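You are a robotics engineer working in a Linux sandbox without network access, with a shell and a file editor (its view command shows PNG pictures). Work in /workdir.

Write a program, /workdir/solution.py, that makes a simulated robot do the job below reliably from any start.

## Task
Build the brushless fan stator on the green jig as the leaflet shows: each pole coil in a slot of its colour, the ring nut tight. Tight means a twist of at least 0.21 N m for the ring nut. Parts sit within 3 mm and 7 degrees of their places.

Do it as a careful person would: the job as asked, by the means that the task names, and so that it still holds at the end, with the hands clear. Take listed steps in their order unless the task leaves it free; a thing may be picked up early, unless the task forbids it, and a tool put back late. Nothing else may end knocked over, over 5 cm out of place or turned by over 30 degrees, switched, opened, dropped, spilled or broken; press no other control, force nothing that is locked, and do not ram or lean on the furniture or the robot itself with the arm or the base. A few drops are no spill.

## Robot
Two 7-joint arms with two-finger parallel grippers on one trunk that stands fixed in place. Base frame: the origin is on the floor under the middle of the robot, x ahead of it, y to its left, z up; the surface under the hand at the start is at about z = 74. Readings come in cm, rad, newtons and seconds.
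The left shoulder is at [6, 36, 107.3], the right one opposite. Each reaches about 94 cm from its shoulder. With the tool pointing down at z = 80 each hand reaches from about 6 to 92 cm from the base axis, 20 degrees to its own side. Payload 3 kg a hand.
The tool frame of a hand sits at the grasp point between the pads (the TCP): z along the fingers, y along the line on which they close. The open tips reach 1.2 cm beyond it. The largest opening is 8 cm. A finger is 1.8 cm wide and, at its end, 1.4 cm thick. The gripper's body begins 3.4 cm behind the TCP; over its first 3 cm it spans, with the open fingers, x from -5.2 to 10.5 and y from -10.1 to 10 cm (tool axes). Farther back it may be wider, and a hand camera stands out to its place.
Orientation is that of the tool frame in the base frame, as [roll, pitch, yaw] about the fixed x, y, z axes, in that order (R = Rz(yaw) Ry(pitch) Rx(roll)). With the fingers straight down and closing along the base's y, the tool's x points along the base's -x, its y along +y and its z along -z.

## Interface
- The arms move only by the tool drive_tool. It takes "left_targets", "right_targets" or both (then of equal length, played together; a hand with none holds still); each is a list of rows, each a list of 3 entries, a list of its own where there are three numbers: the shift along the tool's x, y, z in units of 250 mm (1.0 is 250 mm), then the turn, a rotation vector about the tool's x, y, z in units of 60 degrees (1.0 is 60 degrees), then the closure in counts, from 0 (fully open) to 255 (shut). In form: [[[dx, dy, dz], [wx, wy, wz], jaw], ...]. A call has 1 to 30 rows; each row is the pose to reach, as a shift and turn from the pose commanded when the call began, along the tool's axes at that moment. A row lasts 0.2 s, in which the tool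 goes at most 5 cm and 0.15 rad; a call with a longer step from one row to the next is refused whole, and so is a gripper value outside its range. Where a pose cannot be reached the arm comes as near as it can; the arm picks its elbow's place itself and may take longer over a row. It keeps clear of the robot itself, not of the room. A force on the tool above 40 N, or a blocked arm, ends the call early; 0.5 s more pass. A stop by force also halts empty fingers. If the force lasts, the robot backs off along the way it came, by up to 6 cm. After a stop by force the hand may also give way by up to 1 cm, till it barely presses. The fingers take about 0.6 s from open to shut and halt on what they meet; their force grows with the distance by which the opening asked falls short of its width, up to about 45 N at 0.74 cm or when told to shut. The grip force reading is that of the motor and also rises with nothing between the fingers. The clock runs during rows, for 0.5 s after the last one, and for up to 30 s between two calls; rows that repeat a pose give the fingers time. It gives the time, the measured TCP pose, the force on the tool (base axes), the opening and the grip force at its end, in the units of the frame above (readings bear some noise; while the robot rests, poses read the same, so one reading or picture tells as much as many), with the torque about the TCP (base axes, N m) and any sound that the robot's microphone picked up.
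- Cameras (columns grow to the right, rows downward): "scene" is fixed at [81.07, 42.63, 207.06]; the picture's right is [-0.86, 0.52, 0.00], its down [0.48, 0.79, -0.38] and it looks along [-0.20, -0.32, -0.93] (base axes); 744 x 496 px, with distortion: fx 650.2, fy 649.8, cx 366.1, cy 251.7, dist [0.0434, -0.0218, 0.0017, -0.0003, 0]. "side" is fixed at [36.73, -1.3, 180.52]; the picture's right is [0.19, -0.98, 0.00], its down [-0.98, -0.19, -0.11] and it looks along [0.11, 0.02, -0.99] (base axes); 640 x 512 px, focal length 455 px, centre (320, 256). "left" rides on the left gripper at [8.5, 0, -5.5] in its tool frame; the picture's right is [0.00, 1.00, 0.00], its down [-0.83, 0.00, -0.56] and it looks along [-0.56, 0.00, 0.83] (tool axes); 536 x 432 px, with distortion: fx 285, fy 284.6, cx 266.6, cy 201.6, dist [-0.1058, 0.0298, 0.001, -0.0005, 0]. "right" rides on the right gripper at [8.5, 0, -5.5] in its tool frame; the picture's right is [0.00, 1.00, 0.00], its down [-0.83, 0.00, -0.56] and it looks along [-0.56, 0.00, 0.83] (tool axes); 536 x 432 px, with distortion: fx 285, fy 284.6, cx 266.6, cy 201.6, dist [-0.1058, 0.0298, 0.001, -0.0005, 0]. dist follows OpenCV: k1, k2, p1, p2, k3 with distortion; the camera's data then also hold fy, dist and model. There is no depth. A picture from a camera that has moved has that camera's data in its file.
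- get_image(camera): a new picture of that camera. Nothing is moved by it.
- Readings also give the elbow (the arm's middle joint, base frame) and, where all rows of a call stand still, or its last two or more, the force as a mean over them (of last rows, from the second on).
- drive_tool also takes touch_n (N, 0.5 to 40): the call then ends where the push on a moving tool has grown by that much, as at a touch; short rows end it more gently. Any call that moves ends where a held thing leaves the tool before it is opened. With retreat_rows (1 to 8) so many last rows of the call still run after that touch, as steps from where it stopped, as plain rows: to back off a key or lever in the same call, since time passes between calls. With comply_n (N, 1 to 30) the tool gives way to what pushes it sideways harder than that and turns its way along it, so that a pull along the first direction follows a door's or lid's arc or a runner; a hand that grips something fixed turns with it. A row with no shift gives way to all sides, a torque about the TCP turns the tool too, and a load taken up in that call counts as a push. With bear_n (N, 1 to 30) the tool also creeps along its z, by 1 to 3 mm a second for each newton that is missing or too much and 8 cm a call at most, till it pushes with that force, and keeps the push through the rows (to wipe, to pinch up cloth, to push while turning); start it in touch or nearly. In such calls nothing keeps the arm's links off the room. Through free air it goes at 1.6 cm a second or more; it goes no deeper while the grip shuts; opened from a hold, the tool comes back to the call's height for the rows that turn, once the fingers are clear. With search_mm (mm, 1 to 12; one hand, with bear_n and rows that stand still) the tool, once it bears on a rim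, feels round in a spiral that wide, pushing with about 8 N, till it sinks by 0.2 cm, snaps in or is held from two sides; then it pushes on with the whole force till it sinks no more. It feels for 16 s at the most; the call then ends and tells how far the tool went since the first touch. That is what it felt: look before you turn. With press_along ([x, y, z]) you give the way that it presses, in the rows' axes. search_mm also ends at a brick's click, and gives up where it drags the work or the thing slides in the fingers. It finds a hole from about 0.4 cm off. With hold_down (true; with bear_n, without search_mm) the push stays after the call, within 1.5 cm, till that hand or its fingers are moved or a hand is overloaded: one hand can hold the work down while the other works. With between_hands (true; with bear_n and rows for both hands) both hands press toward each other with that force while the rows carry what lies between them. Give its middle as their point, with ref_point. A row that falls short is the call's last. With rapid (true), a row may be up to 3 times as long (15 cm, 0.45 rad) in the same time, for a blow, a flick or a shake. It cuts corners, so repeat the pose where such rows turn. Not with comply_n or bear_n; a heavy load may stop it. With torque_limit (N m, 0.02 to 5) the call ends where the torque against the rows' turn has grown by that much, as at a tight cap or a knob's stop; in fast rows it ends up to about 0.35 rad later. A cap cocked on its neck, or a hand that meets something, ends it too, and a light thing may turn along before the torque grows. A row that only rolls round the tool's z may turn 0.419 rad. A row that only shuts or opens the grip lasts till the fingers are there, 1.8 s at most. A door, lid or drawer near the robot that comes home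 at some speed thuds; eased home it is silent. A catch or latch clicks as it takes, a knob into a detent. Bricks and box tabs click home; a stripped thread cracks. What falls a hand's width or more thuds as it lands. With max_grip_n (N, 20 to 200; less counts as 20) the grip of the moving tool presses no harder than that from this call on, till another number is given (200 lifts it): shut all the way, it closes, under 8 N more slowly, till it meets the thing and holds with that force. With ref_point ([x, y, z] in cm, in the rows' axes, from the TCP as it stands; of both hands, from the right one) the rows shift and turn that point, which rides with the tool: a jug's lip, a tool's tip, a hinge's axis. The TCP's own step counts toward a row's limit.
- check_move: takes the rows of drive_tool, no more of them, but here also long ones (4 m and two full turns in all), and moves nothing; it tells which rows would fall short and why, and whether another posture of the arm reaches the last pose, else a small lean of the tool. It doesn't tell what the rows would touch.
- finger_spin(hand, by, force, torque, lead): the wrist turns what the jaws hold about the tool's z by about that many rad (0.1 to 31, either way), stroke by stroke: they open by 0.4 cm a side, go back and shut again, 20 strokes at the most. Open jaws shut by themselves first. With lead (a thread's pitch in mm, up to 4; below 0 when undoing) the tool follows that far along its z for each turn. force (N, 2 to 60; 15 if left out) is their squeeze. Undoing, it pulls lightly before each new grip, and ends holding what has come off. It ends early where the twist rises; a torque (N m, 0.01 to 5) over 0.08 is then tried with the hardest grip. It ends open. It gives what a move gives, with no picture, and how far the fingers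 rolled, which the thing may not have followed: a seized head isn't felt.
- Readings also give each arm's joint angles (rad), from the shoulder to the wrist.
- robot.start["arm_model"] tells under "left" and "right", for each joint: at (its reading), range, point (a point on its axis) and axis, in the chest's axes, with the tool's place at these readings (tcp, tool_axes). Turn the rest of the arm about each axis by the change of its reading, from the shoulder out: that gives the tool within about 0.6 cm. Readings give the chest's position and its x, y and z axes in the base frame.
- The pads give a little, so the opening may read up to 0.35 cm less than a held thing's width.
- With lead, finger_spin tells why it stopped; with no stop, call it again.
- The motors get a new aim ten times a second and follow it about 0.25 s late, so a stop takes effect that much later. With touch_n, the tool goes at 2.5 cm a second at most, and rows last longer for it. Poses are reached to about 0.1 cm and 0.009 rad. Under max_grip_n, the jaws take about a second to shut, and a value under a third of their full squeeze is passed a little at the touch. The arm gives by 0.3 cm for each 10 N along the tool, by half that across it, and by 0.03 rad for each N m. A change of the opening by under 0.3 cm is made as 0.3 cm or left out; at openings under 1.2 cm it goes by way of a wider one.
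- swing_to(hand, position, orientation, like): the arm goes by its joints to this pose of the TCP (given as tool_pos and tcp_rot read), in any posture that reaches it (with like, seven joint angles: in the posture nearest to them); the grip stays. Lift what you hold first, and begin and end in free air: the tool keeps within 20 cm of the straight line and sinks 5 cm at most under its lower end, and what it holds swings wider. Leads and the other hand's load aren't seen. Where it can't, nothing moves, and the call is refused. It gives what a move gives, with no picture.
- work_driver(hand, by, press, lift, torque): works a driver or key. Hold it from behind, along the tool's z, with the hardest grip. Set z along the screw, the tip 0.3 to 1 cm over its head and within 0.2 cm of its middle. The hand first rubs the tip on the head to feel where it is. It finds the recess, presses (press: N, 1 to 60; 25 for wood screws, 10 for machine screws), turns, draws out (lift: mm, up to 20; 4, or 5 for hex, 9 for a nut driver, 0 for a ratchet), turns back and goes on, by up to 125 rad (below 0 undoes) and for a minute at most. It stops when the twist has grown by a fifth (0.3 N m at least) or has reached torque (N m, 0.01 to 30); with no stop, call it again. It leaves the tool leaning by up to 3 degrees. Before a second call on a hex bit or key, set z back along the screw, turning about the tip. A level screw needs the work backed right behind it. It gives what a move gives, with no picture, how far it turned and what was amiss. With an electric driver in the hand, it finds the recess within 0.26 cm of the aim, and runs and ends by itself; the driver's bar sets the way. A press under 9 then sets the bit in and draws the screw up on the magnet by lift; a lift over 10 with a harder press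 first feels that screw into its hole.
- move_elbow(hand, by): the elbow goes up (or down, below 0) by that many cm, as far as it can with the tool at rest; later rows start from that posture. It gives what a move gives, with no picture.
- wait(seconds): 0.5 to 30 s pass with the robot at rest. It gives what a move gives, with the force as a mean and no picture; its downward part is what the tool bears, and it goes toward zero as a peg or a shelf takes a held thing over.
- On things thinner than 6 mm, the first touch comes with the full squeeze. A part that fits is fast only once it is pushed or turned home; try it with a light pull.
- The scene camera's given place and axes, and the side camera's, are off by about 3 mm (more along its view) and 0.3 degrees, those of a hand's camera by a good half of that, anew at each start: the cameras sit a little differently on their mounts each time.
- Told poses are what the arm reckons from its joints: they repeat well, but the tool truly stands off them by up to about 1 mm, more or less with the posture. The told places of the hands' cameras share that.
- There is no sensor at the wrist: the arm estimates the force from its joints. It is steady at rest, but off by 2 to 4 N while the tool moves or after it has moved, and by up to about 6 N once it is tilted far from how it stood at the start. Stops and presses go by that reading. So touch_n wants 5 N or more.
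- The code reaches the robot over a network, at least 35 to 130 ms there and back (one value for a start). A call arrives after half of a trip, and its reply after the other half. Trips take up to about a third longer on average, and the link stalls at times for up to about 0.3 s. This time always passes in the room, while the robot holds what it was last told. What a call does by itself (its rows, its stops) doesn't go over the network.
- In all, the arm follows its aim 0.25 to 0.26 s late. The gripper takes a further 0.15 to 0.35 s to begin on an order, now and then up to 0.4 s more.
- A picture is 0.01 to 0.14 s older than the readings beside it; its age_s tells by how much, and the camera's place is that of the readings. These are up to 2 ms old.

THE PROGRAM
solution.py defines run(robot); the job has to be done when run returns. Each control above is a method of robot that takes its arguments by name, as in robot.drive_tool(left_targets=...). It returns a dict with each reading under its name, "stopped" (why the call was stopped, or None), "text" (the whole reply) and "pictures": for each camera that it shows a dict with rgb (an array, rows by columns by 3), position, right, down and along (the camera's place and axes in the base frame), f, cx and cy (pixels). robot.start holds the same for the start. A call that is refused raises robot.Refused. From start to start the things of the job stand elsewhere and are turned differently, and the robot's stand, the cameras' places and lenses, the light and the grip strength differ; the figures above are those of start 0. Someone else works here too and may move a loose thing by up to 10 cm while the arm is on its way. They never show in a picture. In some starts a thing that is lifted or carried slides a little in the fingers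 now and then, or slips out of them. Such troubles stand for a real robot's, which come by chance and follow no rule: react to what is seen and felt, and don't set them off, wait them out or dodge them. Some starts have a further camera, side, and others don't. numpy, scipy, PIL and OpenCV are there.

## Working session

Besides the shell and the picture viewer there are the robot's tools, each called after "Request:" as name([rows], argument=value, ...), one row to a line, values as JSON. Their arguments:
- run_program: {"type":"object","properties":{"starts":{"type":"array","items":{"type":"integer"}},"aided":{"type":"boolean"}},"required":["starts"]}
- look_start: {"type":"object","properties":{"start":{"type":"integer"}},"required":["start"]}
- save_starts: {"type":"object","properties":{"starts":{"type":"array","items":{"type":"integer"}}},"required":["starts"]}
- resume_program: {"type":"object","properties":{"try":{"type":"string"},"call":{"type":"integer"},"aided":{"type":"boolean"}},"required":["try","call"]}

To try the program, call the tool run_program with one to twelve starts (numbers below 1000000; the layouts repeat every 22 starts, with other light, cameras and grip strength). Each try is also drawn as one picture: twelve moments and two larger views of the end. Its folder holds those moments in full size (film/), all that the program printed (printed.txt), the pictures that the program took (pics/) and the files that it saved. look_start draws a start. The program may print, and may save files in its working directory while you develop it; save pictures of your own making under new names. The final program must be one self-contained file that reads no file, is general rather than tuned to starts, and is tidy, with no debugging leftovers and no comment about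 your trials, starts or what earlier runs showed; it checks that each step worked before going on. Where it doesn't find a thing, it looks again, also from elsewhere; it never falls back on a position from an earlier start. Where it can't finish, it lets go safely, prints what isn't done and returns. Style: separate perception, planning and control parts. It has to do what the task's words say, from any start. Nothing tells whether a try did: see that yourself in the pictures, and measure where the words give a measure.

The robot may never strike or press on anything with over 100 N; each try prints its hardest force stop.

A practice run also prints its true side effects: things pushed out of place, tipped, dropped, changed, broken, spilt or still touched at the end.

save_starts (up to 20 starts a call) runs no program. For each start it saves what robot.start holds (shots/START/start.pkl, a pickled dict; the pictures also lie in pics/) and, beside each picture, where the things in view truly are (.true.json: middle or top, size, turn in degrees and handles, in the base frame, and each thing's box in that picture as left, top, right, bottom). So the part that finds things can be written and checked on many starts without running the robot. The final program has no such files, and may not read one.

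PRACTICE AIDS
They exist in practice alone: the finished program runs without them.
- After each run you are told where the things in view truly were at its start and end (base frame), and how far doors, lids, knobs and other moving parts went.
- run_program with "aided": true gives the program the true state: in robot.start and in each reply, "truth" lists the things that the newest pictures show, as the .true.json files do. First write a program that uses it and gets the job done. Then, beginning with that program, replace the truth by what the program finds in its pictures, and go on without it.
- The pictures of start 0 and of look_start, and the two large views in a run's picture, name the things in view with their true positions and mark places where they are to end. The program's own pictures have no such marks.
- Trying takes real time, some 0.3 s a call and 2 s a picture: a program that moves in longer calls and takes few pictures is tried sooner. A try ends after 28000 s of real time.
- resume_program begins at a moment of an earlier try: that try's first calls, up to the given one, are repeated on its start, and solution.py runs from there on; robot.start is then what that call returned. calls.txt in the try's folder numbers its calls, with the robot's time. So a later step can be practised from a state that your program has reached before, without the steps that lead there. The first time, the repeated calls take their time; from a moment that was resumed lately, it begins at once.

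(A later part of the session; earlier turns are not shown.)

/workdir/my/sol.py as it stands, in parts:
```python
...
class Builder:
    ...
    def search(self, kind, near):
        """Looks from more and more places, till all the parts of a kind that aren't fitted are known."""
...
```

```bash
cd /workdir/my; cat src/30_views.py src/35_find.py
```

```text
# ======================================================================================================================
# Perception
# ======================================================================================================================

def sample(image, pixels):
    """Bilinear samples of an image; pixels has any shape that ends in (column, row)."""
    flat = np.ascontiguousarray(pixels, np.float32).reshape(-1, pixels.shape[-2], 2)
    values = cv2.remap(image, flat, None, cv2.INTER_LINEAR, borderMode=cv2.BORDER_REPLICATE)
    return values.reshape(pixels.shape[:-1] + image.shape[2:])


def chroma(rgb):
    """Red and blue against green, as one complex number: its angle is the hue and its size the saturation."""
    logs = np.log(rgb + 0.08)
    return logs[..., 0] - logs[..., 1] + 1j * (logs[..., 2] - logs[..., 1])


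# Hue and its spread in degrees, and the saturation from which it counts, all against the table's colour.
HUES = {"red": (-3, 13, 0.35), "copper": (-28, 22, 0.3), "yellow": (-78, 14, 0.35), "brass": (-68, 18, 0.16),
        "blue": (100, 35, 0.22), "board": (-149, 13, 0.2), "jig": (-124, 13, 0.16)}


class View:
    """A picture from a hand's camera. The mount error is that camera's offset from its told place, in tool axes."""

    def __init__(self, picture, gap, mount_error, table):
        told = frame(*(picture[key] for key in ("right", "down", "along", "position")))
        self.tool = told @ inverse(CAMERA_IN_TOOL)
        self.camera = self.tool @ shift(*mount_error) @ CAMERA_IN_TOOL
        self.eye = self.camera[:3, 3]
        self.focal = np.array([picture["f"], picture.get("fy", picture["f"])])
        self.centre = np.array([picture["cx"], picture["cy"]])
        self.distortion = np.array(picture.get("dist", [0] * 5), float)
        self.rgb = cv2.GaussianBlur(np.asarray(picture["rgb"], np.float32), (0, 0), 0.7) / np.float32(table)
        self.glare = ramp((self.rgb * np.float32(table))[..., :2].min(axis=2), 225, 245)
        self.size = np.array(self.rgb.shape[1::-1])
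        self.level = cv2.GaussianBlur(self.rgb.mean(axis=2), (0, 0), 2.5) + 0.18
        self.blockers = [block(low, high, self.tool) for low, high in hand_boxes(gap)[:8]]

    def past(self, solids):
        """The same picture, knowing that these solids hide what lies behind them."""
        view = copy.copy(self)
        view.blockers = self.blockers + solids
        return view

    @cached_property
    def likeness(self):
        """For each material, how much each pixel looks like it, from 0 to 1."""
        colour, smooth = chroma(self.rgb), chroma(cv2.GaussianBlur(self.rgb, (0, 0), 1.2))
        saturation, hue, grey = np.abs(colour), np.angle(colour), self.rgb.mean(axis=2)
        maps = {name: ramp(saturation, low / 2, low * 1.25) * np.exp(-(wrapped(hue - mid * DEG) / (wide * DEG)) ** 2 / 2)
                for name, (mid, wide, low) in HUES.items()}
        maps["brass"] = np.maximum(maps["brass"], 0.65 * self.glare)
        around = cv2.medianBlur(np.uint8(np.clip(100 * grey, 0, 255)), 91) / 100
        pale = 1 - ramp(saturation, 0.2, 0.3)
        maps["white"] = pale * ramp(grey / (around + 0.02), 1.05, 1.3)
        maps["black"] = (1 - ramp(grey, 0.45, 0.65)) * (1 - ramp(saturation, 0.3, 0.6))
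        maps["steel"] = pale * (0.4 + 0.6 * np.maximum(ramp(smooth.real, 0.03, 0.08), maps["white"]))
        maps["paper"] = (1 - ramp(np.abs(smooth.imag), 0.1, 0.14)) * pale * ramp(grey, 0.5, 0.7)
        plain = 1 - ramp(ndimage.gaussian_gradient_magnitude(grey, 1.0) / self.level, 0.02, 0.04)
        maps["table"] = plain * (1 - ramp(np.abs(smooth), 0.05, 0.09)) * (grey > 0.2) * (grey < 1.5)
        return {name: np.float32(values) for name, values in maps.items()}

    @cached_property
    def clear(self):
        """1 where the picture isn't covered by the hand."""
        mask = np.ones(self.rgb.shape[:2], np.float32)
        for prism in self.blockers[:6]:
            cv2.fillConvexPoly(mask, cv2.convexHull(np.int32(self.project(prism.corners))), 0)
        mask[int(self.project(place(self.tool, np.array([1.5, 0, -3.4])))[1]) - 6:] = 0
        mask[[0, -1]], mask[:, [0, -1]] = 0, 0
        return mask

    def project(self, points):
        local = (points - self.eye) @ self.camera[:3, :3]
        depth = np.maximum(local[..., 2], 1e-3)
        x, y = np.clip(local[..., 0] / depth, -3, 3), np.clip(local[..., 1] / depth, -3, 3)
        k1, k2, p1, p2, k3 = self.distortion
        r2 = x * x + y * y
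        radial = 1 + r2 * (k1 + r2 * (k2 + r2 * k3))
        bent = [x * radial + 2 * p1 * x * y + p2 * (r2 + 2 * x * x), y * radial + 2 * p2 * x * y + p1 * (r2 + 2 * y * y)]
        return np.stack(bent, axis=-1) * self.focal + self.centre

    def shows(self, points):
        """Which of the points lie in the picture and aren't hidden."""
        pixels = self.project(points)
        return np.all((pixels > 3) & (pixels < self.size - 4), axis=1) & ~hidden(self.blockers, points, self.eye)

    def edges_of(self, shape, pose):
        """The shape's edge points that the picture should show, and the edges' normals in the picture."""
        points, tangents = shape.edges_seen_from(place(inverse(pose), self.eye))
        points, tangents = place(pose, points), tangents @ pose[:3, :3].T
        shown = self.shows(points)
        points, tangents = points[shown], tangents[shown]
        along = unit(self.project(points + 0.05 * tangents) - self.project(points))
        return points, along[:, ::-1] * (1, -1)

    def steepness(self, pixels, normals, grey_weight=1.0):
        """How steeply the picture changes across the given normals; a change of colour counts double."""
        step = sample(self.rgb, pixels + 0.6 * normals) - sample(self.rgb, pixels - 0.6 * normals)
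        grey = step.mean(axis=-1, keepdims=True)
        return np.linalg.norm(grey_weight * grey + 2 * (step - grey), axis=-1) / (1.2 * np.sqrt(3))


def table_colour(picture):
    """The commonest colour of the table straight ahead of the robot. All other colours are judged against it."""
    view = View(picture, FULL_GAP, np.zeros(3), np.ones(3))
    points = np.array([(x, y, TABLE_Z) for x in np.arange(38, 75, 0.5) for y in np.arange(-14, 14, 0.5)])
    pixels = sample(cv2.blur(view.rgb, (5, 5)), view.project(points[view.shows(points)]))
    colour = np.median(pixels, axis=0)
    for tolerance in (0.2, 0.1, 0.06, 0.06):
        colour = np.median(pixels[np.abs(chroma(pixels / colour)) < tolerance], axis=0)
    return colour


def fit_edges(view, shape, pose, give, axes=np.eye(3), reach=4.0, grey_weight=1.0):
    """Moves a pose till the shape's edges lie on the picture's.

    give holds how far the pose is likely to be off: three shifts along the axes, three turns about them.
    reach is how far off the edges may lie at first, in pixels.
    """
    steps = np.diag([0.01] * 3 + [0.002] * 3)
    total = np.zeros(6)

    def stepped(step):
        return moved_to(turn(axes @ step[3:]) @ pose, pose[:3, 3] + axes @ step[:3])

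    for count, width in enumerate(np.r_[np.geomspace(reach, 1.0, 8), [1.0] * 4]):
        if count % 3 == 0:
            points, normals = view.edges_of(shape, pose)
            local = place(inverse(pose), points)
        if len(local) < 12:
            break
        pixels = view.project(place(pose, local))
        offsets = np.linspace(-2.5, 2.5, 21) * width
        across = normals[:, None]
        contrast = view.steepness(pixels[:, None] + offsets[:, None] * across, across, grey_weight)
        contrast /= sample(view.level, pixels[:, None])
        pull = contrast ** 2 * np.exp(-0.5 * (offsets / width) ** 2) + 1e-9
        miss = pull @ offsets / pull.sum(axis=1)
        weight = pull.max(axis=1) / (pull.max(axis=1) + 0.04 ** 2) / (1 + (miss / (0.7 * width)) ** 2)
        slopes = np.column_stack([np.sum((view.project(place(stepped(s), local)) - pixels) * normals, axis=1) / s.sum()
                                  for s in steps])
        stiffness = np.diag((2 * width / np.asarray(give)) ** 2)
        step = np.linalg.solve(slopes.T * weight @ slopes + stiffness,
                               slopes.T @ (1.3 * weight * miss) - stiffness @ total)
        total += step
        pose = stepped(step)
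    return pose


@dataclass(eq=False)
class Sighting:
    kind: Kind
    pose: np.ndarray
    eye: np.ndarray         # where it was seen from
    score: float            # the evidence, for telling which of two readings of one spot is the better
    quality: float          # the score against that of a perfect match
    shown: float            # the share of the part that the picture shows

    @property
    def position(self):
        return self.pose[:3, 3]

    @property
    def perched(self):
        """Whether it lies on the jig or the stator, not on the table."""
        return place(self.pose, self.kind.shape.corners)[:, 2].min() > TABLE_Z + 1.2

    @property
    def credible(self):
        return self.shown > 0.6 and self.quality > 0.42


def outline_match(view, shape, pose, nudges=np.zeros((1, 2))):
    """How well the picture's edges bear out a shape's, for each nudge in pixels; and the length of those edges."""
    points, normals = view.edges_of(shape, pose)
    if len(points) < 8:
        return np.zeros(len(nudges)), 0.0
    pixels = view.project(points) + nudges[:, None]
    contrast = view.steepness(pixels, normals) / sample(view.level, pixels)
    return np.mean(contrast ** 2 / (contrast ** 2 + 0.04 ** 2), axis=1) - 0.35, len(points) * shape.spacing


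def evidence(view, shape, pose, nudges=np.zeros((1, 2))):
    """Score, quality and share shown of a shape at a pose, from its materials and its edges, for each nudge."""
    points, materials, areas = shape.faces_seen_from(place(inverse(pose), view.eye))
    points = place(pose, points)
    shown = view.shows(points)
    if shown.sum() < 8:
        return np.zeros((3, len(nudges)))
    matched = np.zeros(len(nudges))
    for material in np.unique(materials[shown]):
        chosen = shown & (materials == material)
        matched += sample(view.likeness[material], view.project(points[chosen]) + nudges[:, None]) @ areas[chosen]
    outline, length = outline_match(view, shape, pose, nudges)
    area = areas[shown].sum()
    score = matched - 0.4 * area + 0.5 * outline * length
    return np.array([score, score / (0.6 * area + 0.325 * length), np.full(len(nudges), area / areas.sum())])


def judge(view, kind, pose):
    return Sighting(kind, pose, view.eye, *evidence(view, kind.shape, pose)[:, 0])


def best_placing(view, shape, poses, within, axes=(X, Y)):
    """Slides each pose along two axes to where it matches best; returns them best first."""
    steps = np.array(list(itertools.product(np.linspace(-within, within, 11), repeat=2))) @ np.array(axes)
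    placed = []
    for pose in poses:
        scores = evidence(view, shape, pose, view.project(pose[:3, 3] + steps) - view.project(pose[:3, 3]))[0]
        placed.append((scores.max(), shift(*steps[scores.argmax()]) @ pose))
    return [pose for _, pose in sorted(placed, key=lambda entry: -entry[0])]


# How far a first guess may be off, for a part that stands on the table, has tumbled, leans on the jig or lies on it.
ON_TABLE = (1, 1, 0.01, 0.002, 0.002, 0.3)
TUMBLED = (1, 1, 0.08, 0.02, 0.02, 0.3)
PROPPED = (1, 1, 0.15, 0.15, 0.15, 0.3)
PERCHED = (1.5, 1.5, 1.5, 0.3, 0.3, 0.3)


def examine(view, kind, xy, rests, give=ON_TABLE, floor=TABLE_Z):
    """The pose in which a part of this kind best explains the picture near a spot."""
    poses = []
    for rest in rests:
        period = kind.period if abs(rest[2]) > 0.99 else 2 * np.pi
        poses += [kind.resting(rest, yaw, xy, floor) for yaw in np.arange(0, max(period, 0.1), 15 * DEG)]
    likeliest = best_placing(view, kind.shape, poses, 1.0)[:2 + 2 * len(rests)]
    fitted = [judge(view, kind, fit_edges(view, kind.shape, pose, give, reach=3)) for pose in likeliest]
    return max(fitted, key=lambda sighting: sighting.score)


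def examine_fallen(view, kind, xy, by_the_jig):
    """The same for a part on the table that may have fallen over. In doubt it is taken to stand."""
    rests, give = (kind.rests[1:] + kind.leans, PROPPED) if by_the_jig else (kind.rests[1:], TUMBLED)
    standing, fallen = examine(view, kind, xy, kind.rests[:1]), examine(view, kind, xy, rests, give)
    return fallen if tilt_of(fallen.pose) > 12 * DEG and fallen.score > 1.06 * standing.score else standing


def cross_check(views, sighting):
    """A sighting brought into line with several views, and judged by all of them."""
    kind, pose = sighting.kind, sighting.pose
    for reach, view in itertools.product((5, 3, 2), views):
        pose = fit_edges(view, kind.shape, pose, (0.1 * reach,) * 3 + (0.04 * reach,) * 3, reach=reach)
    score, quality, shown = np.hstack([evidence(view, kind.shape, pose) for view in views])
    return replace(sighting, pose=pose, score=score.mean(), quality=quality @ shown / (shown.sum() + 1e-9),
                   shown=np.median(shown))


class Grid:
    """Cells on a level plane; rows run along x and columns along y."""
    CELL = 0.25

    def __init__(self, low, high):
        self.xs, self.ys = (np.arange(a, b, self.CELL) for a, b in zip(low, high))
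        self.xy = np.stack(np.meshgrid(self.xs, self.ys, indexing="ij"), axis=-1)

    def pixels(self, view, z):
        return view.project(np.dstack([self.xy, np.full(self.xy.shape[:2], z)]))

    def disc(self, radius):
        size = 2 * int(radius / self.CELL) + 1
        return cv2.getStructuringElement(cv2.MORPH_ELLIPSE, (size, size))

    def peaks(self, values, radius, least):
        """The spots where the values within a radius stand out most from those around, highest first."""
        within, around = (cv2.filter2D(values, -1, disc / disc.sum(), borderType=cv2.BORDER_CONSTANT)
                          for disc in (self.disc(radius), self.disc(1.7 * radius)))
        excess = cv2.GaussianBlur(within - 0.7 * around, (0, 0), 1.5)
        found = (excess > least) & (excess >= cv2.dilate(excess, self.disc(radius + 0.7)))
        return self.xy[found][np.argsort(-excess[found])]


def likely_spots(view, kind, grid, floor=TABLE_Z):
    pixels = grid.pixels(view, floor + kind.signature_height)
    signature = sample(view.likeness[kind.signature], pixels)
    if kind.is_coil:
        signature += 0.7 * sample(view.likeness["copper"], pixels) * cv2.dilate(signature, grid.disc(0.8))
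    elif kind is DISC:
        signature = ramp(signature, 0.4, 1)
    return grid.peaks(signature * sample(view.clear, pixels), kind.radius, 0.165)


def weed(sightings):
    """Of sightings that claim the same line of sight, keeps the best."""
    kept = []
    for one in sorted(sightings, key=lambda sighting: -sighting.score):
        sight = unit(one.position - one.eye)
        if all(np.linalg.norm(np.cross(other.position - one.position, sight)) > 0.9 + max(other.kind.radius, 1.5)
               for other in kept):
            kept.append(one)
    return kept


def find_hub(views, grid):
    """The hub is where the jig's green rings the six coloured patches. Returns its pose, or None."""
    best, best_score = None, 1.0
    for view in views:
        pixels = grid.pixels(view, JIG_TOP - 0.5)
        for xy in grid.peaks(sample(view.likeness["jig"] * view.clear, pixels), JIG_RADIUS, 0.22)[:2]:
            poses = [shift(*xy, HUB_TOP) @ turn(Z * yaw) for yaw in np.arange(0, np.pi, 12 * DEG)]
            pose = best_placing(view, HUB, best_placing(view, HUB, poses, 2.0)[:4], 0.4)[0]
            score = evidence(view, HUB, pose)[0, 0]
            if score > best_score:
                best, best_score = fit_edges(view, HUB, pose, ON_TABLE, reach=2, grey_weight=0), score
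    return best


class TableMap:
    """Where the table is bare, and where leaflets stand on it, from several views."""

    def __init__(self, views, grid):
        self.grid = grid
        self.bare, pale = np.zeros((2, *grid.xy.shape[:2]), np.uint8)
        for view in views:
            pixels = grid.pixels(view, TABLE_Z)
            bare = np.uint8(sample(view.likeness["table"] * view.clear, pixels) > 0.5)
            patches, _ = ndimage.label(cv2.morphologyEx(bare, cv2.MORPH_OPEN, grid.disc(1.0)))
            areas = np.bincount(patches.ravel(), weights=patches.ravel() > 0)
            self.bare |= areas[patches] > 0.25 * areas.max()        # not the blank fields of a leaflet
            pale |= sample(view.likeness["paper"] * view.clear, pixels) > 0.5
        large = np.ones((int(15 / grid.CELL) + 1, int(9 / grid.CELL) + 1), np.uint8)
        self.covered = cv2.morphologyEx(1 - self.bare, cv2.MORPH_OPEN, large)
        paper_ahead = cv2.blur(np.float32(pale & self.covered), (int(6 / grid.CELL),) * 2, anchor=(-1, 0))
        feet = (np.diff(np.int8(self.covered), axis=0, prepend=1) > 0) & (paper_ahead > 0.35)
        foot = np.where(feet.any(axis=0), grid.xs[feet.argmax(axis=0)], grid.xs[-1])
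        foot = ndimage.grey_opening(foot, int(10 / grid.CELL), mode="nearest")
        self.foot_x = ndimage.grey_closing(foot, int(16 / grid.CELL), mode="nearest")

    def leaflet_foot(self, y):
        return np.interp(y, self.grid.ys, self.foot_x)

    def share(self, layer, points):
        return sample(np.float32(layer), ((points - self.grid.xy[0, 0]) / self.grid.CELL)[:, ::-1]).mean()

    def on_leaflet(self, xy):
        past_foot = xy[0] - self.leaflet_foot(xy[1])
        return past_foot > 6 or (past_foot > 0 and self.share(self.covered, xy[None]) > 0.5)

    def in_the_open(self, xy, radius):
        """Whether a spot has bare table around it, unlike a patch of some larger thing."""
        return self.share(self.bare, xy + circle(radius + 2.8)) > 0.3


def measure_hub(view, hub):
    """The hub's pose as one close picture shows it, or None where its patches can't be made out."""
    pose = best_placing(view, HUB, [hub], 0.5)[0]
    pose = fit_edges(view, HUB, pose, (1, 1, 1, 0.002, 0.002, 0.1), grey_weight=0)
    _, quality, shown = evidence(view, HUB, pose)[:, 0]
    return pose if quality > 0.5 and shown > 0.6 else None


def calibrate(views, hub):
    """From views of the hub with the wrist rolled: the camera's mount error, and the hub's pose for that arm."""
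    seen = [(view, pose) for view in views if (pose := measure_hub(view, hub)) is not None]
    if len(seen) < 3:
        return None
    equations = np.vstack([np.column_stack([-view.tool[:3, :3], X, Y]) for view, _ in seen])
    positions = np.concatenate([pose[:3, 3] - HUB_TOP * Z for _, pose in seen])
    solution = np.linalg.lstsq(equations, positions, rcond=None)[0]
    if np.abs(equations @ solution - positions).max() > 0.2:
        return None
    yaw = yaw_of(hub) + np.mean([wrapped(yaw_of(pose) - yaw_of(hub)) for _, pose in seen])
    return solution[:3], shift(*solution[3:], HUB_TOP) @ turn(Z * yaw)


def measure_twist(view, kind, pose):
    """The pose of a part that may have turned about its own axis, as a round one does in the shutting fingers."""
    starts = [pose @ turn(Z * twist * DEG) for twist in range(-20, 21, 4)]
    start = max(starts, key=lambda start: judge(view, kind, start).score)
    return fit_edges(view, kind.shape, start, (0.01, 0.01, 0.01, 0.002, 0.002, 0.2), start[:3, :3], reach=2)


def measure_hold(view, kind, expected):
    """The pose of a held part in the tool's frame. Between flat pads it can only slide along them and tip."""
    sight = unit(expected[:3, 3] - CAMERA_IN_TOOL[:3, 3])
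    axes = view.tool @ frame(np.cross(Y, sight), Y, sight)
    give = (0.4, 0.02, 0.1, 0.005, 0.15, 0.01)

    def merit(pose):
        outline, length = outline_match(view, kind.shape, view.tool @ pose)
        return outline[0] * length * (1 - 0.05 * distance_between(pose, expected) - 0.2 * angle_between(pose, expected))

    starts = [shift(z=slide) @ turn(Y * tip * DEG) @ expected
              for slide in (0, -0.4, 0.4, 0.8) for tip in (0, -12, 12, -25, 25)]
    pose = max((inverse(view.tool) @ fit_edges(view, kind.shape, view.tool @ start, give, axes[:3, :3])
                for start in starts), key=merit)
    return inverse(view.tool) @ measure_twist(view, kind, view.tool @ pose) if kind is BOARD else pose


def measure_seated(view, kind, seat):
    """A part as a close picture shows it on or near its seat."""
    turns = np.arange(0, kind.period, 10 * DEG) if kind is BOARD else [0]
    start = best_placing(view, kind.shape, [seat @ turn(Z * yaw) for yaw in turns], 0.2)[0]
    return judge(view, kind, fit_edges(view, kind.shape, start, (0.3, 0.3, 0.3, 0.05, 0.05, 0.1), reach=3))


def looks_seated(view, kind, seat):
    seen = measure_seated(view, kind, seat)
    return seen.quality > 0.6 and distance_between(seen.pose, seat) < 0.45 and tilt_of(seen.pose) < 7 * DEG


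def measure_nut(view, hub):
    """The height of the nut on its thread, or None where the picture doesn't show it."""
    poses = [at_height(hub, z) for z in np.arange(TIGHT_NUT_Z - 0.2, NUT.seat_z + 0.3, 0.1)]
    seen = judge(view, NUT, best_placing(view, NUT.shape, poses, 0.05)[0])
    return seen.position[2] if seen.quality > 0.45 else None
```

```bash
cd /workdir; ls; ls runs | tail -5; cat my/rep2.py; echo; grep -h DONE runs/02[0-9]/*/log.txt 2>/dev/null | head -3; find runs/026* -maxdepth 2 | head -20
```

```text
my
pics
runs
shots
solution.py
start0
026_start34
026_start35
026_start36
026_start37
026_start38
import sys,re,glob
# stress report: what follows each drop
for run in sys.argv[1:]:
  if run[0]=='-': continue
  for f in sorted(glob.glob(f'/workdir/runs/{run}*/log.txt'),key=lambda f:int(re.findall(r'start(\d+)',f)[0])):
    L=open(f).read().split('\n'); print('==',f.split('/')[-2],L[-2][:40]); on=False; out=[]; truth=''
    for l in L:
        if ' DROP' in l or 'left the tool' in l and 'STOP' in l: on=True; out.append('\n '+l.split()[1]+' '+('DROP '+re.sub(r'\((\S+) (\S+) (\S+)\|.*\)',r'z\3',l.split('DROP ')[1]) if 'DROP' in l else 'SLIP'+l[l.index('[['):]))
        elif 'Traceback' in l or 'Error' in l or 'File ' in l or 'Stopped' in l: out.append('\n   '+l[:150])
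        elif 'CHOOSE' in l and on:
            p=re.findall(r'\((\S+) (\S+) (\S+)\|',l)[0]; out.append(f" [{p[0][:-1]},{p[1][:-1]},{p[2][:-1]} {l.split()[9][0]}{'F' if ' final' in l else ''} {re.findall(r' (w\S+) ',l)[0]} {re.findall(r' t(\d+>\d+)',l)[0]}]")
        elif ' revise' in l and on: out.append('.')
        elif ' JIG' in l: q=re.findall(r' q(\S+)',l); out.append(' J'+l.split()[3][3:]+(':'+q[0] if q else '-'))
        elif 'Setback' in l and 'purpose' not in l and 'left the tool' not in l: out.append(' !'+l.split()[1]+l.split(':',1)[1][:32])
        elif 'DONE' in l and on and float(re.findall(r' q(\S+)',l)[0])>.6 or 'FELT' in l and 'True' in l and on: on=False; out.append(' ok')
    print(''.join(out)[:2600])

runs/026_start33
runs/026_start33/log.txt
runs/026_start33/film
runs/026_start33/film/10_2859s.png
runs/026_start33/film/09_2319s.png
runs/026_start33/film/08_1966s.png
runs/026_start33/film/01_72s.png
runs/026_start33/film/03_295s.png
runs/026_start33/film/02_163s.png
runs/026_start33/film/11_3379s.png
runs/026_start33/film/07_1538s.png
runs/026_start33/film/04_483s.png
runs/026_start33/film/00_0s.png
runs/026_start33/film/05_747s.png
runs/026_start33/film/06_1153s.png
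runs/026_start33/calls.txt
runs/026_start33/solution.py
runs/026_start33/pics.jsonl
runs/026_start33/printed.txt
runs/026_start33/pics
```

```bash
cd /workdir/my; cat t18.py; echo ------; cat t21.py; echo -----; cat t32.py
```

```text
from dev import *
def P(p):
    e = Rotation.from_matrix(p[:3, :3]).as_euler("xyz", degrees=True)
    return "(%.1f %.1f %.2f|%.0f %.0f %.0f)" % (*p[:3, 3], *e)
def show(sc,part):
    t=time.process_time(); m=plan_move(sc,part,['left','right']); t=time.process_time()-t
    if m is None: print(part.kind.name,P(part.pose),'tilt %.0f'%np.degrees(tilt_of(part.pose)),'NONE %.0fs'%t); return
    print(part.kind.name,P(part.pose),'tilt %.0f'%np.degrees(tilt_of(part.pose)),m.side,'final' if m.final else 'stage',P(part.pose@m.grip.pose),'w%.1f f%.1f'%(m.grip.width,m.grip.flaw),'->',P(m.goal@m.grip.pose),'tilt %.0f c%.1f %.0fs'%(np.degrees(tilt_of(m.goal)),m.cost,t)); return m
if __name__=='__main__':
    sc=cached_scene('018_start15')
    for name in ('blue coil','ring nut','nylon spacer','clamp disc','driver board'):
        K=KIND[name]
        for r in K.rests[:5 if K.is_coil else 3]+(K.rests[5:9] if K.is_coil else ()):
            part=Sighting(K,K.resting(r,0.7,(58,20)),np.zeros(3),1,.8,1); sc.loose.append(part); show(sc,part); sc.forget(part)
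    sc=cached_scene('018_start5'); K=KIND['red coil']
    sc.loose=[p for p in sc.loose if p.kind is not K]
    for x,y,a in ((85.5,.7,-159),(89.6,-6,-156),(91.6,-3.9,-81)):
        part=Sighting(K,K.resting(-Z,a*DEG,(x,y)),np.zeros(3),1,.8,1); sc.loose.append(part); show(sc,part); sc.forget(part)
------
from t18 import *
import warnings; warnings.simplefilter('ignore')
for run,xy in (('018_start15',(58,20)),('019_start18',(71,-21.5)),('019_start16',(60,-30)),('019_start19',(78,-10)),('017_start10',(66,10))):
    sc=cached_scene(run); print(run,sc.hub[:2,3])
    sc.loose=[p for p in sc.loose if not p.kind.is_coil and p.kind is not DISC]
    for K,r in ((DISC,Z),(NUT,Z),(NUT,X)):
        part=Sighting(K,K.resting(r,0.7,xy),np.zeros(3),1,.8,1); sc.loose.append(part); m=show(sc,part); sc.forget(part)
        if m: print('     ',np.round(posture(m.side,m.goal@m.grip.pose),2),'drop %.1f'%(place(m.goal,K.shape.corners)[:,2].min()-74))
-----
import re,glob,collections,numpy as np
S=collections.defaultdict(list)
for f in sorted(glob.glob('/workdir/runs/0*/log.txt')):
    if f.split('/')[-2]<'019': continue
    L=open(f).read().split('\n')
    for i,l in enumerate(L):
        m=re.search(r'CHOOSE (\w+) coil \((\S+) (\S+) (\S+)\|(\S+) (\S+) (\S+)\) \w+ stage pick \((\S+) (\S+) (\S+)\|(\S+) (\S+) (\S+)\) w(\S+) f(\S+).* t(\d+)>(\d+)',l)
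        if not m or int(m[16])<12: continue
        res='?'
        for k in L[i+1:]:
            if 'CHOOSE' in k: break
            if 'grasp gap' in k: res='g%.2f'%(float(k.split()[4])-float(m[14]))
            if 'Setback' in k: res+=' '+k.split(':',1)[1][:34]; break
        nxt=next((k for k in L[i+1:] if 'CHOOSE '+m[1] in k),''); t2=re.findall(r' t(\d+)>',nxt)
        print(f.split('/')[-2],'part',m[4],m[5],m[6],'pickz',m[10],'roll/pitch',m[11],m[12],'dyaw',(int(m[13])-int(m[7]))%180,'w',m[14],'f',m[15],m[16]+'>'+m[17],res,'next',t2[:1])
```

```bash
cd /workdir/my; cat > t33.py <<'E'
import re,glob,collections,numpy as np
S=collections.defaultdict(list)
for f in sorted(glob.glob('/workdir/runs/0*/log.txt')):
    if f.split('/')[-2]<'019': continue
    for l in open(f):
        m=re.search(r'DONE pic\d+ (\w+ \w+) q(\S+) \[(.*?)\] (\d+)deg TRUE \[(.*?)\] y\S+ t(\S+)',l)
        if not m: 
            m2=re.search(r'DONE pic\d+ (\w+ \w+) q(\S+)',l)
            if m2: S[m2[1].split()[1],'notruth'].append(float(m2[2]))
            continue
        c=eval('['+m[5]+']'); k=m[1].split()[1]
        z={'coil':78.9,'disc':80.3,'spacer':81.6,'board':82.9,'nut':85.4}[k]
        ok=abs(c[2]-z)<.3 and (m[6]=='None' or float(m[6])<7)
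        S[k,ok].append(float(m[2]))
for k in sorted(S,key=str):
    v=np.sort(S[k]); print(k,len(v),v[:7],v[-5:])
E
python3 t33.py
```

```text
('board', False) 5 [-0.35 -0.33 -0.14  0.    0.  ] [-0.35 -0.33 -0.14  0.    0.  ]
('board', True) 26 [0.44 0.45 0.52 0.52 0.53 0.62 0.63] [0.78 0.8  0.81 0.84 0.84]
('coil', False) 26 [-0.41 -0.38 -0.3  -0.28 -0.28 -0.27 -0.25] [0.   0.08 0.4  0.43 0.66]
('coil', True) 170 [-0.35 -0.31 -0.3  -0.29 -0.27 -0.26 -0.23] [0.81 0.81 0.81 0.83 0.83]
('disc', False) 9 [0.36 0.38 0.46 0.48 0.51 0.53 0.54] [0.51 0.53 0.54 0.61 0.67]
('disc', True) 28 [0.71 0.76 0.79 0.79 0.81 0.82 0.82] [0.86 0.86 0.86 0.86 0.87]
('nut', False) 13 [-0.46 -0.43 -0.33 -0.26 -0.26 -0.25 -0.2 ] [0.   0.35 0.37 0.4  0.41]
('nut', True) 26 [0.41 0.54 0.65 0.67 0.68 0.68 0.69] [0.83 0.84 0.84 0.84 0.86]
('spacer', False) 18 [0.   0.   0.13 0.13 0.13 0.18 0.19] [0.42 0.43 0.52 0.52 0.54]
('spacer', True) 24 [0.41 0.42 0.43 0.45 0.46 0.46 0.48] [0.64 0.67 0.72 0.79 0.81]
```

```bash
cd /workdir; for f in runs/019*/log.txt runs/02*/log.txt; do grep -H -A1 DONE $f | grep -E "DONE.*(coil q0.[0-6]|disc q0.[5-7])|FELT" | grep -vE "coil q0.6[6-9].* t0" | sed 's/runs.//; s/.log.txt//' | cut -c1-170; done | head -70
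```

```text
019_start19:564 c202  DONE pic37 blue coil q0.08 [-0.23 -0.17 -0.18] 3deg TRUE [72.6, 22.5, 75.5] y177.0 t0
021_start16:168 c71  DONE pic18 clamp disc q0.76 [-0.09 -0.07  0.15] 0deg TRUE [65.7, -17.0, 80.3] y-56.0 t0
021_start20:93 c41  DONE pic13 clamp disc q0.71 [-0.09  0.09  0.2 ] 0deg TRUE [70.7, -2.0, 80.3] y-12.0 t0
023_start16:92 c40  DONE pic13 clamp disc q0.53 [-0.23 -0.23 -0.06] 1deg TRUE [51.5, -42.1, 74.7] y-110.0 t0
023_start16:119 c56  DONE pic16 clamp disc q0.79 [-0.1  -0.08  0.13] 1deg TRUE [65.7, -17.0, 80.3] y-108.0 t0
023_start21:86 c40  DONE pic13 clamp disc q0.51 [-0.03 -0.2  -0.05] 1deg TRUE [70.5, -26.6, 74.7] y-79.0 t0
024_start15:272 c128  DONE pic29 blue coil q0.00 [-0.2 -0.2  0. ] 0deg TRUE [69.2, -0.1, 78.9] y30.0 t0
024_start16:177 c80  DONE pic20 yellow coil q0.00 [-0.2 -0.2  0. ] 0deg TRUE [47.7, -19.7, 75.5] y32.0 t0
024_start16:388 c177  DONE pic36 clamp disc q0.79 [-0.18 -0.12  0.25] 2deg TRUE [65.7, -16.9, 80.3] y-101.0 t0
025_start23:92 c36  DONE pic13 red coil q0.00 [-0.2 -0.2  0. ] 0deg TRUE [79.0, 4.0, 75.5] y-135.0 t0
025_start26:84 c35  DONE pic13 red coil q0.00 [-0.2 -0.2  0. ] 0deg TRUE [59.8, 10.7, 75.5] y-148.0 t0
025_start29:242 c99  DONE pic23 yellow coil q0.65 [-0.   -0.03 -0.09] 1deg TRUE [72.2, -15.0, 78.9] y150.0 t0
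025_start31:82 c34  DONE pic13 red coil q0.00 [-0.2 -0.2  0. ] 0deg TRUE [69.4, 0.4, 75.5] y71.0 t0
026_start33:2162 c706  DONE pic190 clamp disc q0.54 [-0.27 -0.13  0.3 ] 0deg TRUE [66.0, -28.4, 74.7] y-167.0 t0
026_start33:2177 c718  DONE pic193 clamp disc q0.61 [-0.26 -0.26  0.13] 1deg TRUE [66.1, -28.7, 74.7] y-168.0 t0
026_start34:450 c186  DONE pic36 blue coil q0.40 [ 0.04 -0.3  -0.25] 5deg TRUE [61.8, -14.2, 79.4] y-151.0 t28
026_start34:654 c288  DONE pic53 clamp disc q0.67 [-0.05 -0.14  0.07] 1deg TRUE [65.7, -12.0, 81.3] y-99.0 t2
026_start35:281 c118  DONE pic27 yellow coil q0.00 [-0.2 -0.2  0. ] 0deg TRUE [52.7, -16.4, 75.5] y124.0 t0
026_start35:866 c313  DONE pic93 blue coil q0.66 [ 0.01 -0.09  0.08] 2deg TRUE [69.3, -15.0, 79.3] y30.0 t11
026_start35:909 c331  DONE pic96 blue coil q0.43 [ 0.04 -0.04  0.1 ] 3deg TRUE [62.0, -19.1, 79.2] y-151.0 t16
```

```bash
cd /workdir; awk '$1>=835 && $1<=1010' runs/026_start35/log.txt | cut -c1-220; cat my/rep.py
```

```text
836 c297  DONE pic90 yellow coil q0.73 [ 0.02 -0.13 -0.06] 1deg TRUE [69.1, -19.1, 78.9] y-30.0 t0
836 c297 CHOOSE blue coil (42.41 -23.25 75.49|-0 0 21) right final pick (42.74 -23.12 76.39|-180 -0 -159) w2.7 f0.0 goal (69.19 -14.96 78.90|0 0 30) t0>0 cpu 0
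841 c300  revise pic91  ['(42.38 -23.15 75.49|0 0 22) q0.78 TRUE [42.5, -23.1, 75.5] y22.0 t0'] cpu 3
848 c302  feel False [ 0.01 -0.01  0.02] z76.41
849 c303  grasp gap 2.66 (0.35 0.00 0.92|tip 0.0)
857 c305 DROP blue coil (69.15 -15.05 85.35|0 0 30) r 4.3
861 c308 PRINT Setback with the blue coil: dropped on purpose
866 c312  revise pic92  ['(70.04 -28.36 75.49|0 0 -59) q0.77 TRUE [70.2, -28.3, 75.5] y-59.0 t0'] cpu 4
866 c313  DONE pic93 blue coil q0.66 [ 0.01 -0.09  0.08] 2deg TRUE [69.3, -15.0, 79.3] y30.0 t11
866 c313 CHOOSE blue coil (70.04 -28.36 75.49|0 0 -59) right final pick (70.22 -28.66 76.53|180 -4 121) w2.7 f0.0 goal (62.22 -18.96 78.90|0 0 -150) t0>0 cpu 0
875 c316  revise pic94  ['(70.04 -28.37 75.49|-0 0 -59) q0.75 TRUE [70.2, -28.3, 75.5] y-59.0 t0'] cpu 4
882 c318  feel False [0.07 0.03 0.07] z76.60
883 c319  grasp gap 2.66 (0.29 0.00 1.13|tip 4.0)
895 c322 DROP blue coil (62.02 -19.15 89.50|0 0 -150) r 4.7
899 c325 PRINT Setback with the blue coil: dropped on purpose
909 c330  revise pic95  [] cpu 0
909 c331  DONE pic96 blue coil q0.43 [ 0.04 -0.04  0.1 ] 3deg TRUE [62.0, -19.1, 79.2] y-151.0 t16
920 c335  feel False [ 0.01  0.   -0.01] z81.99
923 c337  feel False [0. 0. 0.] z82.00
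926 c339  FELT blue coil True
926 c339 CHOOSE clamp disc (61.17 -32.37 74.70|-0 -0 3) right final pick (61.17 -32.37 75.70|-180 -0 -117) w2.5 f0.0 goal (65.71 -16.96 80.30|0 0 -0) t0>0 cpu 0
933 c342  revise pic97  ['(61.17 -32.27 74.70|0 -0 2) q0.84 TRUE [61.3, -32.3, 74.7] y-12.0 t0'] cpu 1
937 c344  feel False [0.03 0.02 0.08] z75.78
938 c345  grasp gap 2.45 (0.03 0.00 1.09|tip 0.0)
942 c347  hold pic98 (-0.13 0.01 1.12|tip 0.7) gap 2.45 q0.85 (65.57 -17.11 86.92|1 -1 -0) TRUE [65.6, -17.1, 87.0] y-14.0 t0 cpu 0
950 c352  feel False [0.03 0.04 0.04] z82.04
954 c355  DONE pic99 clamp disc q0.87 [0.   0.04 0.06] 1deg TRUE [65.7, -17.0, 80.3] y-14.0 t0
954 c355 CHOOSE nylon spacer (55.11 -52.01 74.60|0 -0 2) right final pick (55.11 -52.01 75.60|180 0 -148) w2.4 f0.0 goal (65.71 -16.96 81.60|0 0 30) t0>0 cpu 0
958 c358  revise pic100  ['(55.26 -51.95 74.60|0 -0 0) q0.70 TRUE [55.4, -51.9, 74.6] y-108.0 t0'] cpu 0
962 c360  feel False [-0.02  0.03 -0.02] z75.58
963 c361  grasp gap 2.45 (-0.00 0.00 0.98|tip 0.0)
968 c363  hold pic101 (-0.03 0.00 0.89|tip 0.5) gap 2.45 q0.44 (65.57 -17.14 86.99|0 -1 30) TRUE [65.7, -17.0, 86.9] y-82.0 t0 cpu 0
977 c368  feel True [ 0.05 -0.    0.35] z82.54
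980 c371  DONE pic102 nylon spacer q0.56 [-0.12 -0.12  0.14] 0deg TRUE [65.6, -17.0, 81.6] y-83.0 t0
984 c374  feel False [ 0.01  0.06 -0.02] z82.58
987 c376  feel True [0.02 0.01 0.56] z82.56
990 c378  FELT nylon spacer True
990 c378 CHOOSE driver board (76.19 -40.68 74.70|-0 0 19) right final pick (76.19 -40.68 75.70|-180 -0 -131) w2.2 f0.0 goal (65.71 -16.96 82.90|0 0 30) t0>0 cpu 0
994 c381  revise pic103  ['(76.27 -40.67 74.70|0 -0 19) q0.80 TRUE [76.4, -40.6, 74.7] y139.0 t0'] cpu 0
998 c383  feel False [-0.01 -0.01 -0.  ] z75.70
1000 c384  grasp gap 2.3 (-0.01 0.00 1.01|tip 0.0)
1003 c386 DROP driver board (76.26 -40.62 89.05|-0 -0 19) r 25.9
1008 c389 PRINT Setback with the driver board: dropped on purpose
import sys,re,glob,numpy as np
# short report of runs: the unusual lines only
for run in sys.argv[1:]:
  for f in sorted(glob.glob(f'/workdir/runs/{run}*/log.txt'),key=lambda f:int(re.findall(r'start(\d+)',f)[0])):
    L=open(f).read().split('\n'); print('==',f.split('/')[-2],L[-2][:40]); exp=None; holds=[]; done=[]; plan=[]; rev=[]; feels=[]
    for i,l in enumerate(L):
        if 'CHOOSE' in l: plan.append(l.split()[3][0]+('L' if ' left ' in l else 'R')+('>' if 'stage' in l else ''))
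        if ' grasp gap' in l: exp=np.array(re.findall(r'\((\S+) \S+ (\S+)\|tip (\S+)\)',l)[0],float)
        if ' hold pic' in l:
            h=np.array(re.findall(r'\((\S+) \S+ (\S+)\|tip (\S+)\)',l)[0],float); d=h-exp; big=abs(d[0])>.22 or abs(d[1])>.2 or abs(d[2])>3.5
            holds.append('%.0f,%.0f'%(d[0]*100,d[1]*100))
            if big: print('  SLID',l[:150],'exp',exp)
        if 'DONE' in l:
            done.append(re.findall(r' q(\S+)',l)[0][1:]); d=np.array(re.findall(r'\[([^\]]*)\]',l)[0].split(),float)
            if np.abs(d).max()>.27 or int(re.findall(r'(\d+)deg',l)[0])>4: print('  ',l[:150])
        if ' revise' in l: rev+= [q[1:] for q in re.findall(r' q(\S+)',l)]
        if 'FELT' in l and 'spacer True' not in l or ' NUT ' in l or ' ROUND' in l or 'PRINT' in l and 'is built' not in l or 'Traceback' in l or 'Error' in l or 'File ' in l: print('  ',l[:170])
        if ' spin' in l and '-s' in sys.argv: print('  ',l[:260])
        if ' hub None' in l: print('  ',l)
    print('  plan',' '.join(plan)); print('  holds',' '.join(holds)); print('  seen',' '.join(rev),'seated',' '.join(done))
```

```bash
cd /workdir/my; cp -r src src_v4; python3 t32.py | awk '{print $1,$4,$5,$7,$9,$10,$12,$14,$16,$17,$18,$19,$20,$21,$22,$23,$24,$25}' | sort -k8,8 | cut -c1-130
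```

```text
019_start18 -158 84 76.25 180 -5 158 2.7 0.5 95>47 g-0.01 next ['47']     
019_start18 -2 47 77.09 180 0 3 2.7 0.5 47>1 g-0.03 next ['0']     
019_start18 -71 86 76.34 174 -5 71 2.7 0.3 89>41 ? next ['95']     
019_start18 150 87 76.67 180 35 30 2.7 0.5 92>4 g-0.03 next ['0']     
025_start26 -0 46 77.58 180 0 1 2.7 0.7 46>2 g-0.06 next ['0']     
026_start33 -95 89 76.78 180 15 95 2.7 0.5 90>18 g-0.06 stopped in row 15 (left hand): th
026_start35 0 -36 81.70 180 10 1 2.7 0.6 36>4 ? the fingers didn't get hold of it
026_start38 -108 86 77.19 180 20 108 2.7 0.6 91>15 g-0.06 next ['0']     
026_start38 121 87 76.82 180 -5 60 2.7 0.5 92>56 ? next ['91']     
026_start38 124 87 77.27 174 5 55 2.7 0.9 92>25 ? next ['0']     
026_start38 157 81 77.17 174 10 23 2.8 1.3 99>27 ? next ['92']     
024_start19 -90 -22 76.99 -180 -10 90 3.3 0.9 90>42 ? no free way for the hand (65.69
024_start19 -90 -22 76.99 -180 -10 90 3.3 0.9 90>42 ? no free way for the hand (65.71
024_start19 -90 -22 76.99 -180 -10 90 3.3 0.9 90>42 ? no free way for the hand (65.72
024_start19 -90 -22 76.99 -180 -10 90 3.3 0.9 90>42 ? no free way for the hand (65.72
024_start19 -90 -22 76.99 -180 -10 90 3.3 0.9 90>42 ? no free way for the hand (65.73
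024_start19 -90 -22 76.99 -180 -10 90 3.3 0.9 90>42 ? no free way for the hand (65.73
024_start19 -90 -22 76.99 -180 -10 90 3.3 0.9 90>42 ? no free way for the hand (65.74
024_start19 -90 -22 76.99 -180 -10 90 3.3 0.9 90>42 ? no free way for the hand (65.76
024_start19 -90 -22 76.99 180 -10 90 3.3 0.9 90>42 ? no free way for the hand (65.77
024_start19 -90 -22 76.99 180 -10 90 3.3 0.9 90>42 ? no free way for the hand (65.77
025_start26 90 -22 76.90 180 0 90 3.3 1.1 90>30 g-0.26 stopped in row 16 (left hand): th
025_start41 -89 -21 76.90 180 0 90 3.3 1.3 89>33 g-0.22 stopped in row 13 (right hand): t
026_start33 -90 -22 76.89 180 5 90 3.3 0.9 90>26 ? the fingers didn't get hold of it
026_start33 90 -22 76.93 180 0 90 3.3 1.3 90>30 g-0.27 next ['0']     
026_start33 90 -22 76.98 180 10 90 3.3 0.9 90>26 g-0.27 next ['0']     
026_start37 -89 -21 76.97 -180 10 91 3.3 1.0 89>25 g-0.10 it has slipped out next ['0'] 
026_start33 -90 -22 76.88 180 5 90 3.4 1.6 90>26 ? the fingers didn't get hold of it
024_start19 -90 -22 76.88 -180 -10 90 3.5 0.6 90>42 ? no free way for the hand (65.75
024_start19 -90 -22 76.90 -180 -10 90 3.5 0.6 90>42 ? no free way for the hand (65.75
025_start26 90 -22 76.87 180 -10 90 3.5 1.2 90>42 ? the fingers didn't get hold of it
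026_start33 -90 -22 76.84 180 10 90 3.5 0.6 90>22 ? the fingers didn't get hold of it
026_start33 -90 -22 76.84 180 10 90 3.5 1.2 90>22 ? the fingers didn't get hold of it
026_start33 -90 -22 76.84 180 10 90 3.5 1.2 90>22 ? the fingers didn't get hold of it
026_start33 -90 -22 76.85 180 -10 91 3.5 0.6 90>42 ? the fingers didn't get hold of it
026_start33 -90 -23 76.84 -180 -10 90 3.5 1.1 90>42 ? the fingers didn't get hold of it
026_start36 -90 -22 76.87 180 10 90 3.5 0.6 90>22 ? the fingers didn't get hold of it
026_start37 -90 -22 76.88 180 10 90 3.5 1.2 90>22 g-0.42 next ['0']     
019_start16 88 -24 77.31 -174 5 50 3.8 1.1 88>45 g-0.13 next ['0']     
019_start16 55 2 77.29 180 0 92 4.0 0.3 55>19 ? next ['49']     
019_start18 -89 0 76.65 180 35 90 4.0 0.1 89>1 ? next ['91']     
026_start33 -180 0 76.55 180 15 90 4.0 0.3 180>100 g-0.04 next ['90']     
026_start33 137 0 76.17 -180 -55 90 4.0 0.1 137>49 ? next ['44']     
026_start33 137 1 77.25 -180 35 90 4.0 0.4 137>45 ? next ['180']     
026_start36 -180 0 75.84 180 25 90 4.0 0.2 179>92 g0.03 next ['90']     
026_start36 180 -1 76.66 180 35 90 4.0 0.3 179>92 g-0.01 next ['90']     
026_start37 180 0 76.29 180 25 90 4.0 0.4 180>92 g0.00 next ['90']     
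019_start16 49 -5 76.81 180 -5 86 4.1 0.1 49>13 ? next ['0']     
019_start18 179 -3 76.19 -180 -55 90 4.1 0.3 177>89 g-0.10 next ['89']     
019_start18 28 -4 76.85 180 -30 82 4.1 0.5 29>1 g-0.03 next ['0']     
019_start19 -88 -24 76.74 166 29 114 4.2 0.9 88>20 g-0.10 next ['0']     
019_start19 90 -22 76.28 -174 -10 89 4.2 0.2 90>46 g-0.07 next ['46']     
026_start33 137 -0 77.42 -160 -53 174 4.2 1.7 137>92 ? next ['90']     
026_start33 22 -39 81.78 -180 0 173 4.2 2.3 44>33 ? the fingers didn't get hold of it
019_start16 -43 -13 76.25 -180 -15 104 4.3 0.4 44>0 ? next ['0']     
019_start16 90 -20 76.38 180 30 90 4.3 0.8 90>6 g-0.21 next ['0']     
019_start16 93 -19 75.85 180 10 91 4.3 0.3 93>29 ? next ['88']     
019_start18 -91 -21 76.14 180 -55 90 4.3 0.7 91>7 g-0.04 next ['0']     
019_start19 -90 -21 76.05 180 15 90 4.3 0.6 90>22 g-0.08 next ['0']     
025_start41 90 -23 75.90 180 0 90 4.3 1.1 90>34 g-0.17 next ['0']     
026_start33 -90 -21 75.86 180 -35 89 4.3 0.7 90>22 g-0.07 next ['0']     
026_start33 -90 -22 75.79 180 -50 90 4.3 0.9 90>10 g-0.04 stopped in row 22 (left hand): th
026_start33 180 0 76.04 180 25 30 4.3 0.8 180>100 g-0.01 next ['90']     
026_start33 90 -22 75.86 180 30 90 4.3 1.1 90>10 g-0.04 next ['0']     
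026_start36 -90 -22 75.82 -180 -50 90 4.3 0.6 90>10 g-0.03 next ['0']     
026_start36 -90 -22 75.82 180 30 90 4.3 1.0 90>10 g-0.03 next ['0']     
019_start16 -88 -21 76.11 174 -10 92 4.4 0.9 88>44 g-0.28 next ['44']     
019_start19 -107 -29 76.21 174 15 79 4.4 0.7 105>38 ? next ['90']     
019_start19 44 -17 76.42 180 -15 73 4.4 0.6 46>6 ? next ['0']     
019_start19 94 -27 75.79 180 -15 91 4.4 0.7 93>45 ? next ['90']     
025_start26 180 -0 76.71 -180 20 140 4.4 1.7 180>104 g-0.11 next ['90']     
026_start33 -90 -23 75.93 -174 0 130 4.4 0.8 90>55 ? next ['90']     
026_start37 -180 47 76.25 -173 30 123 4.4 0.7 133>57 ? next ['132']     
026_start38 12 -39 81.89 -180 5 18 4.4 3.1 40>4 ? the fingers didn't get hold of it
019_start19 -178 -2 75.88 180 20 60 4.5 1.0 177>105 g-0.16 next ['105']     
026_start37 -179 48 76.57 180 25 129 4.5 1.7 132>57 g-0.02 next ['89']     
026_start37 180 47 76.60 180 30 130 4.5 1.5 133>54 ? the fingers didn't get hold of it
```

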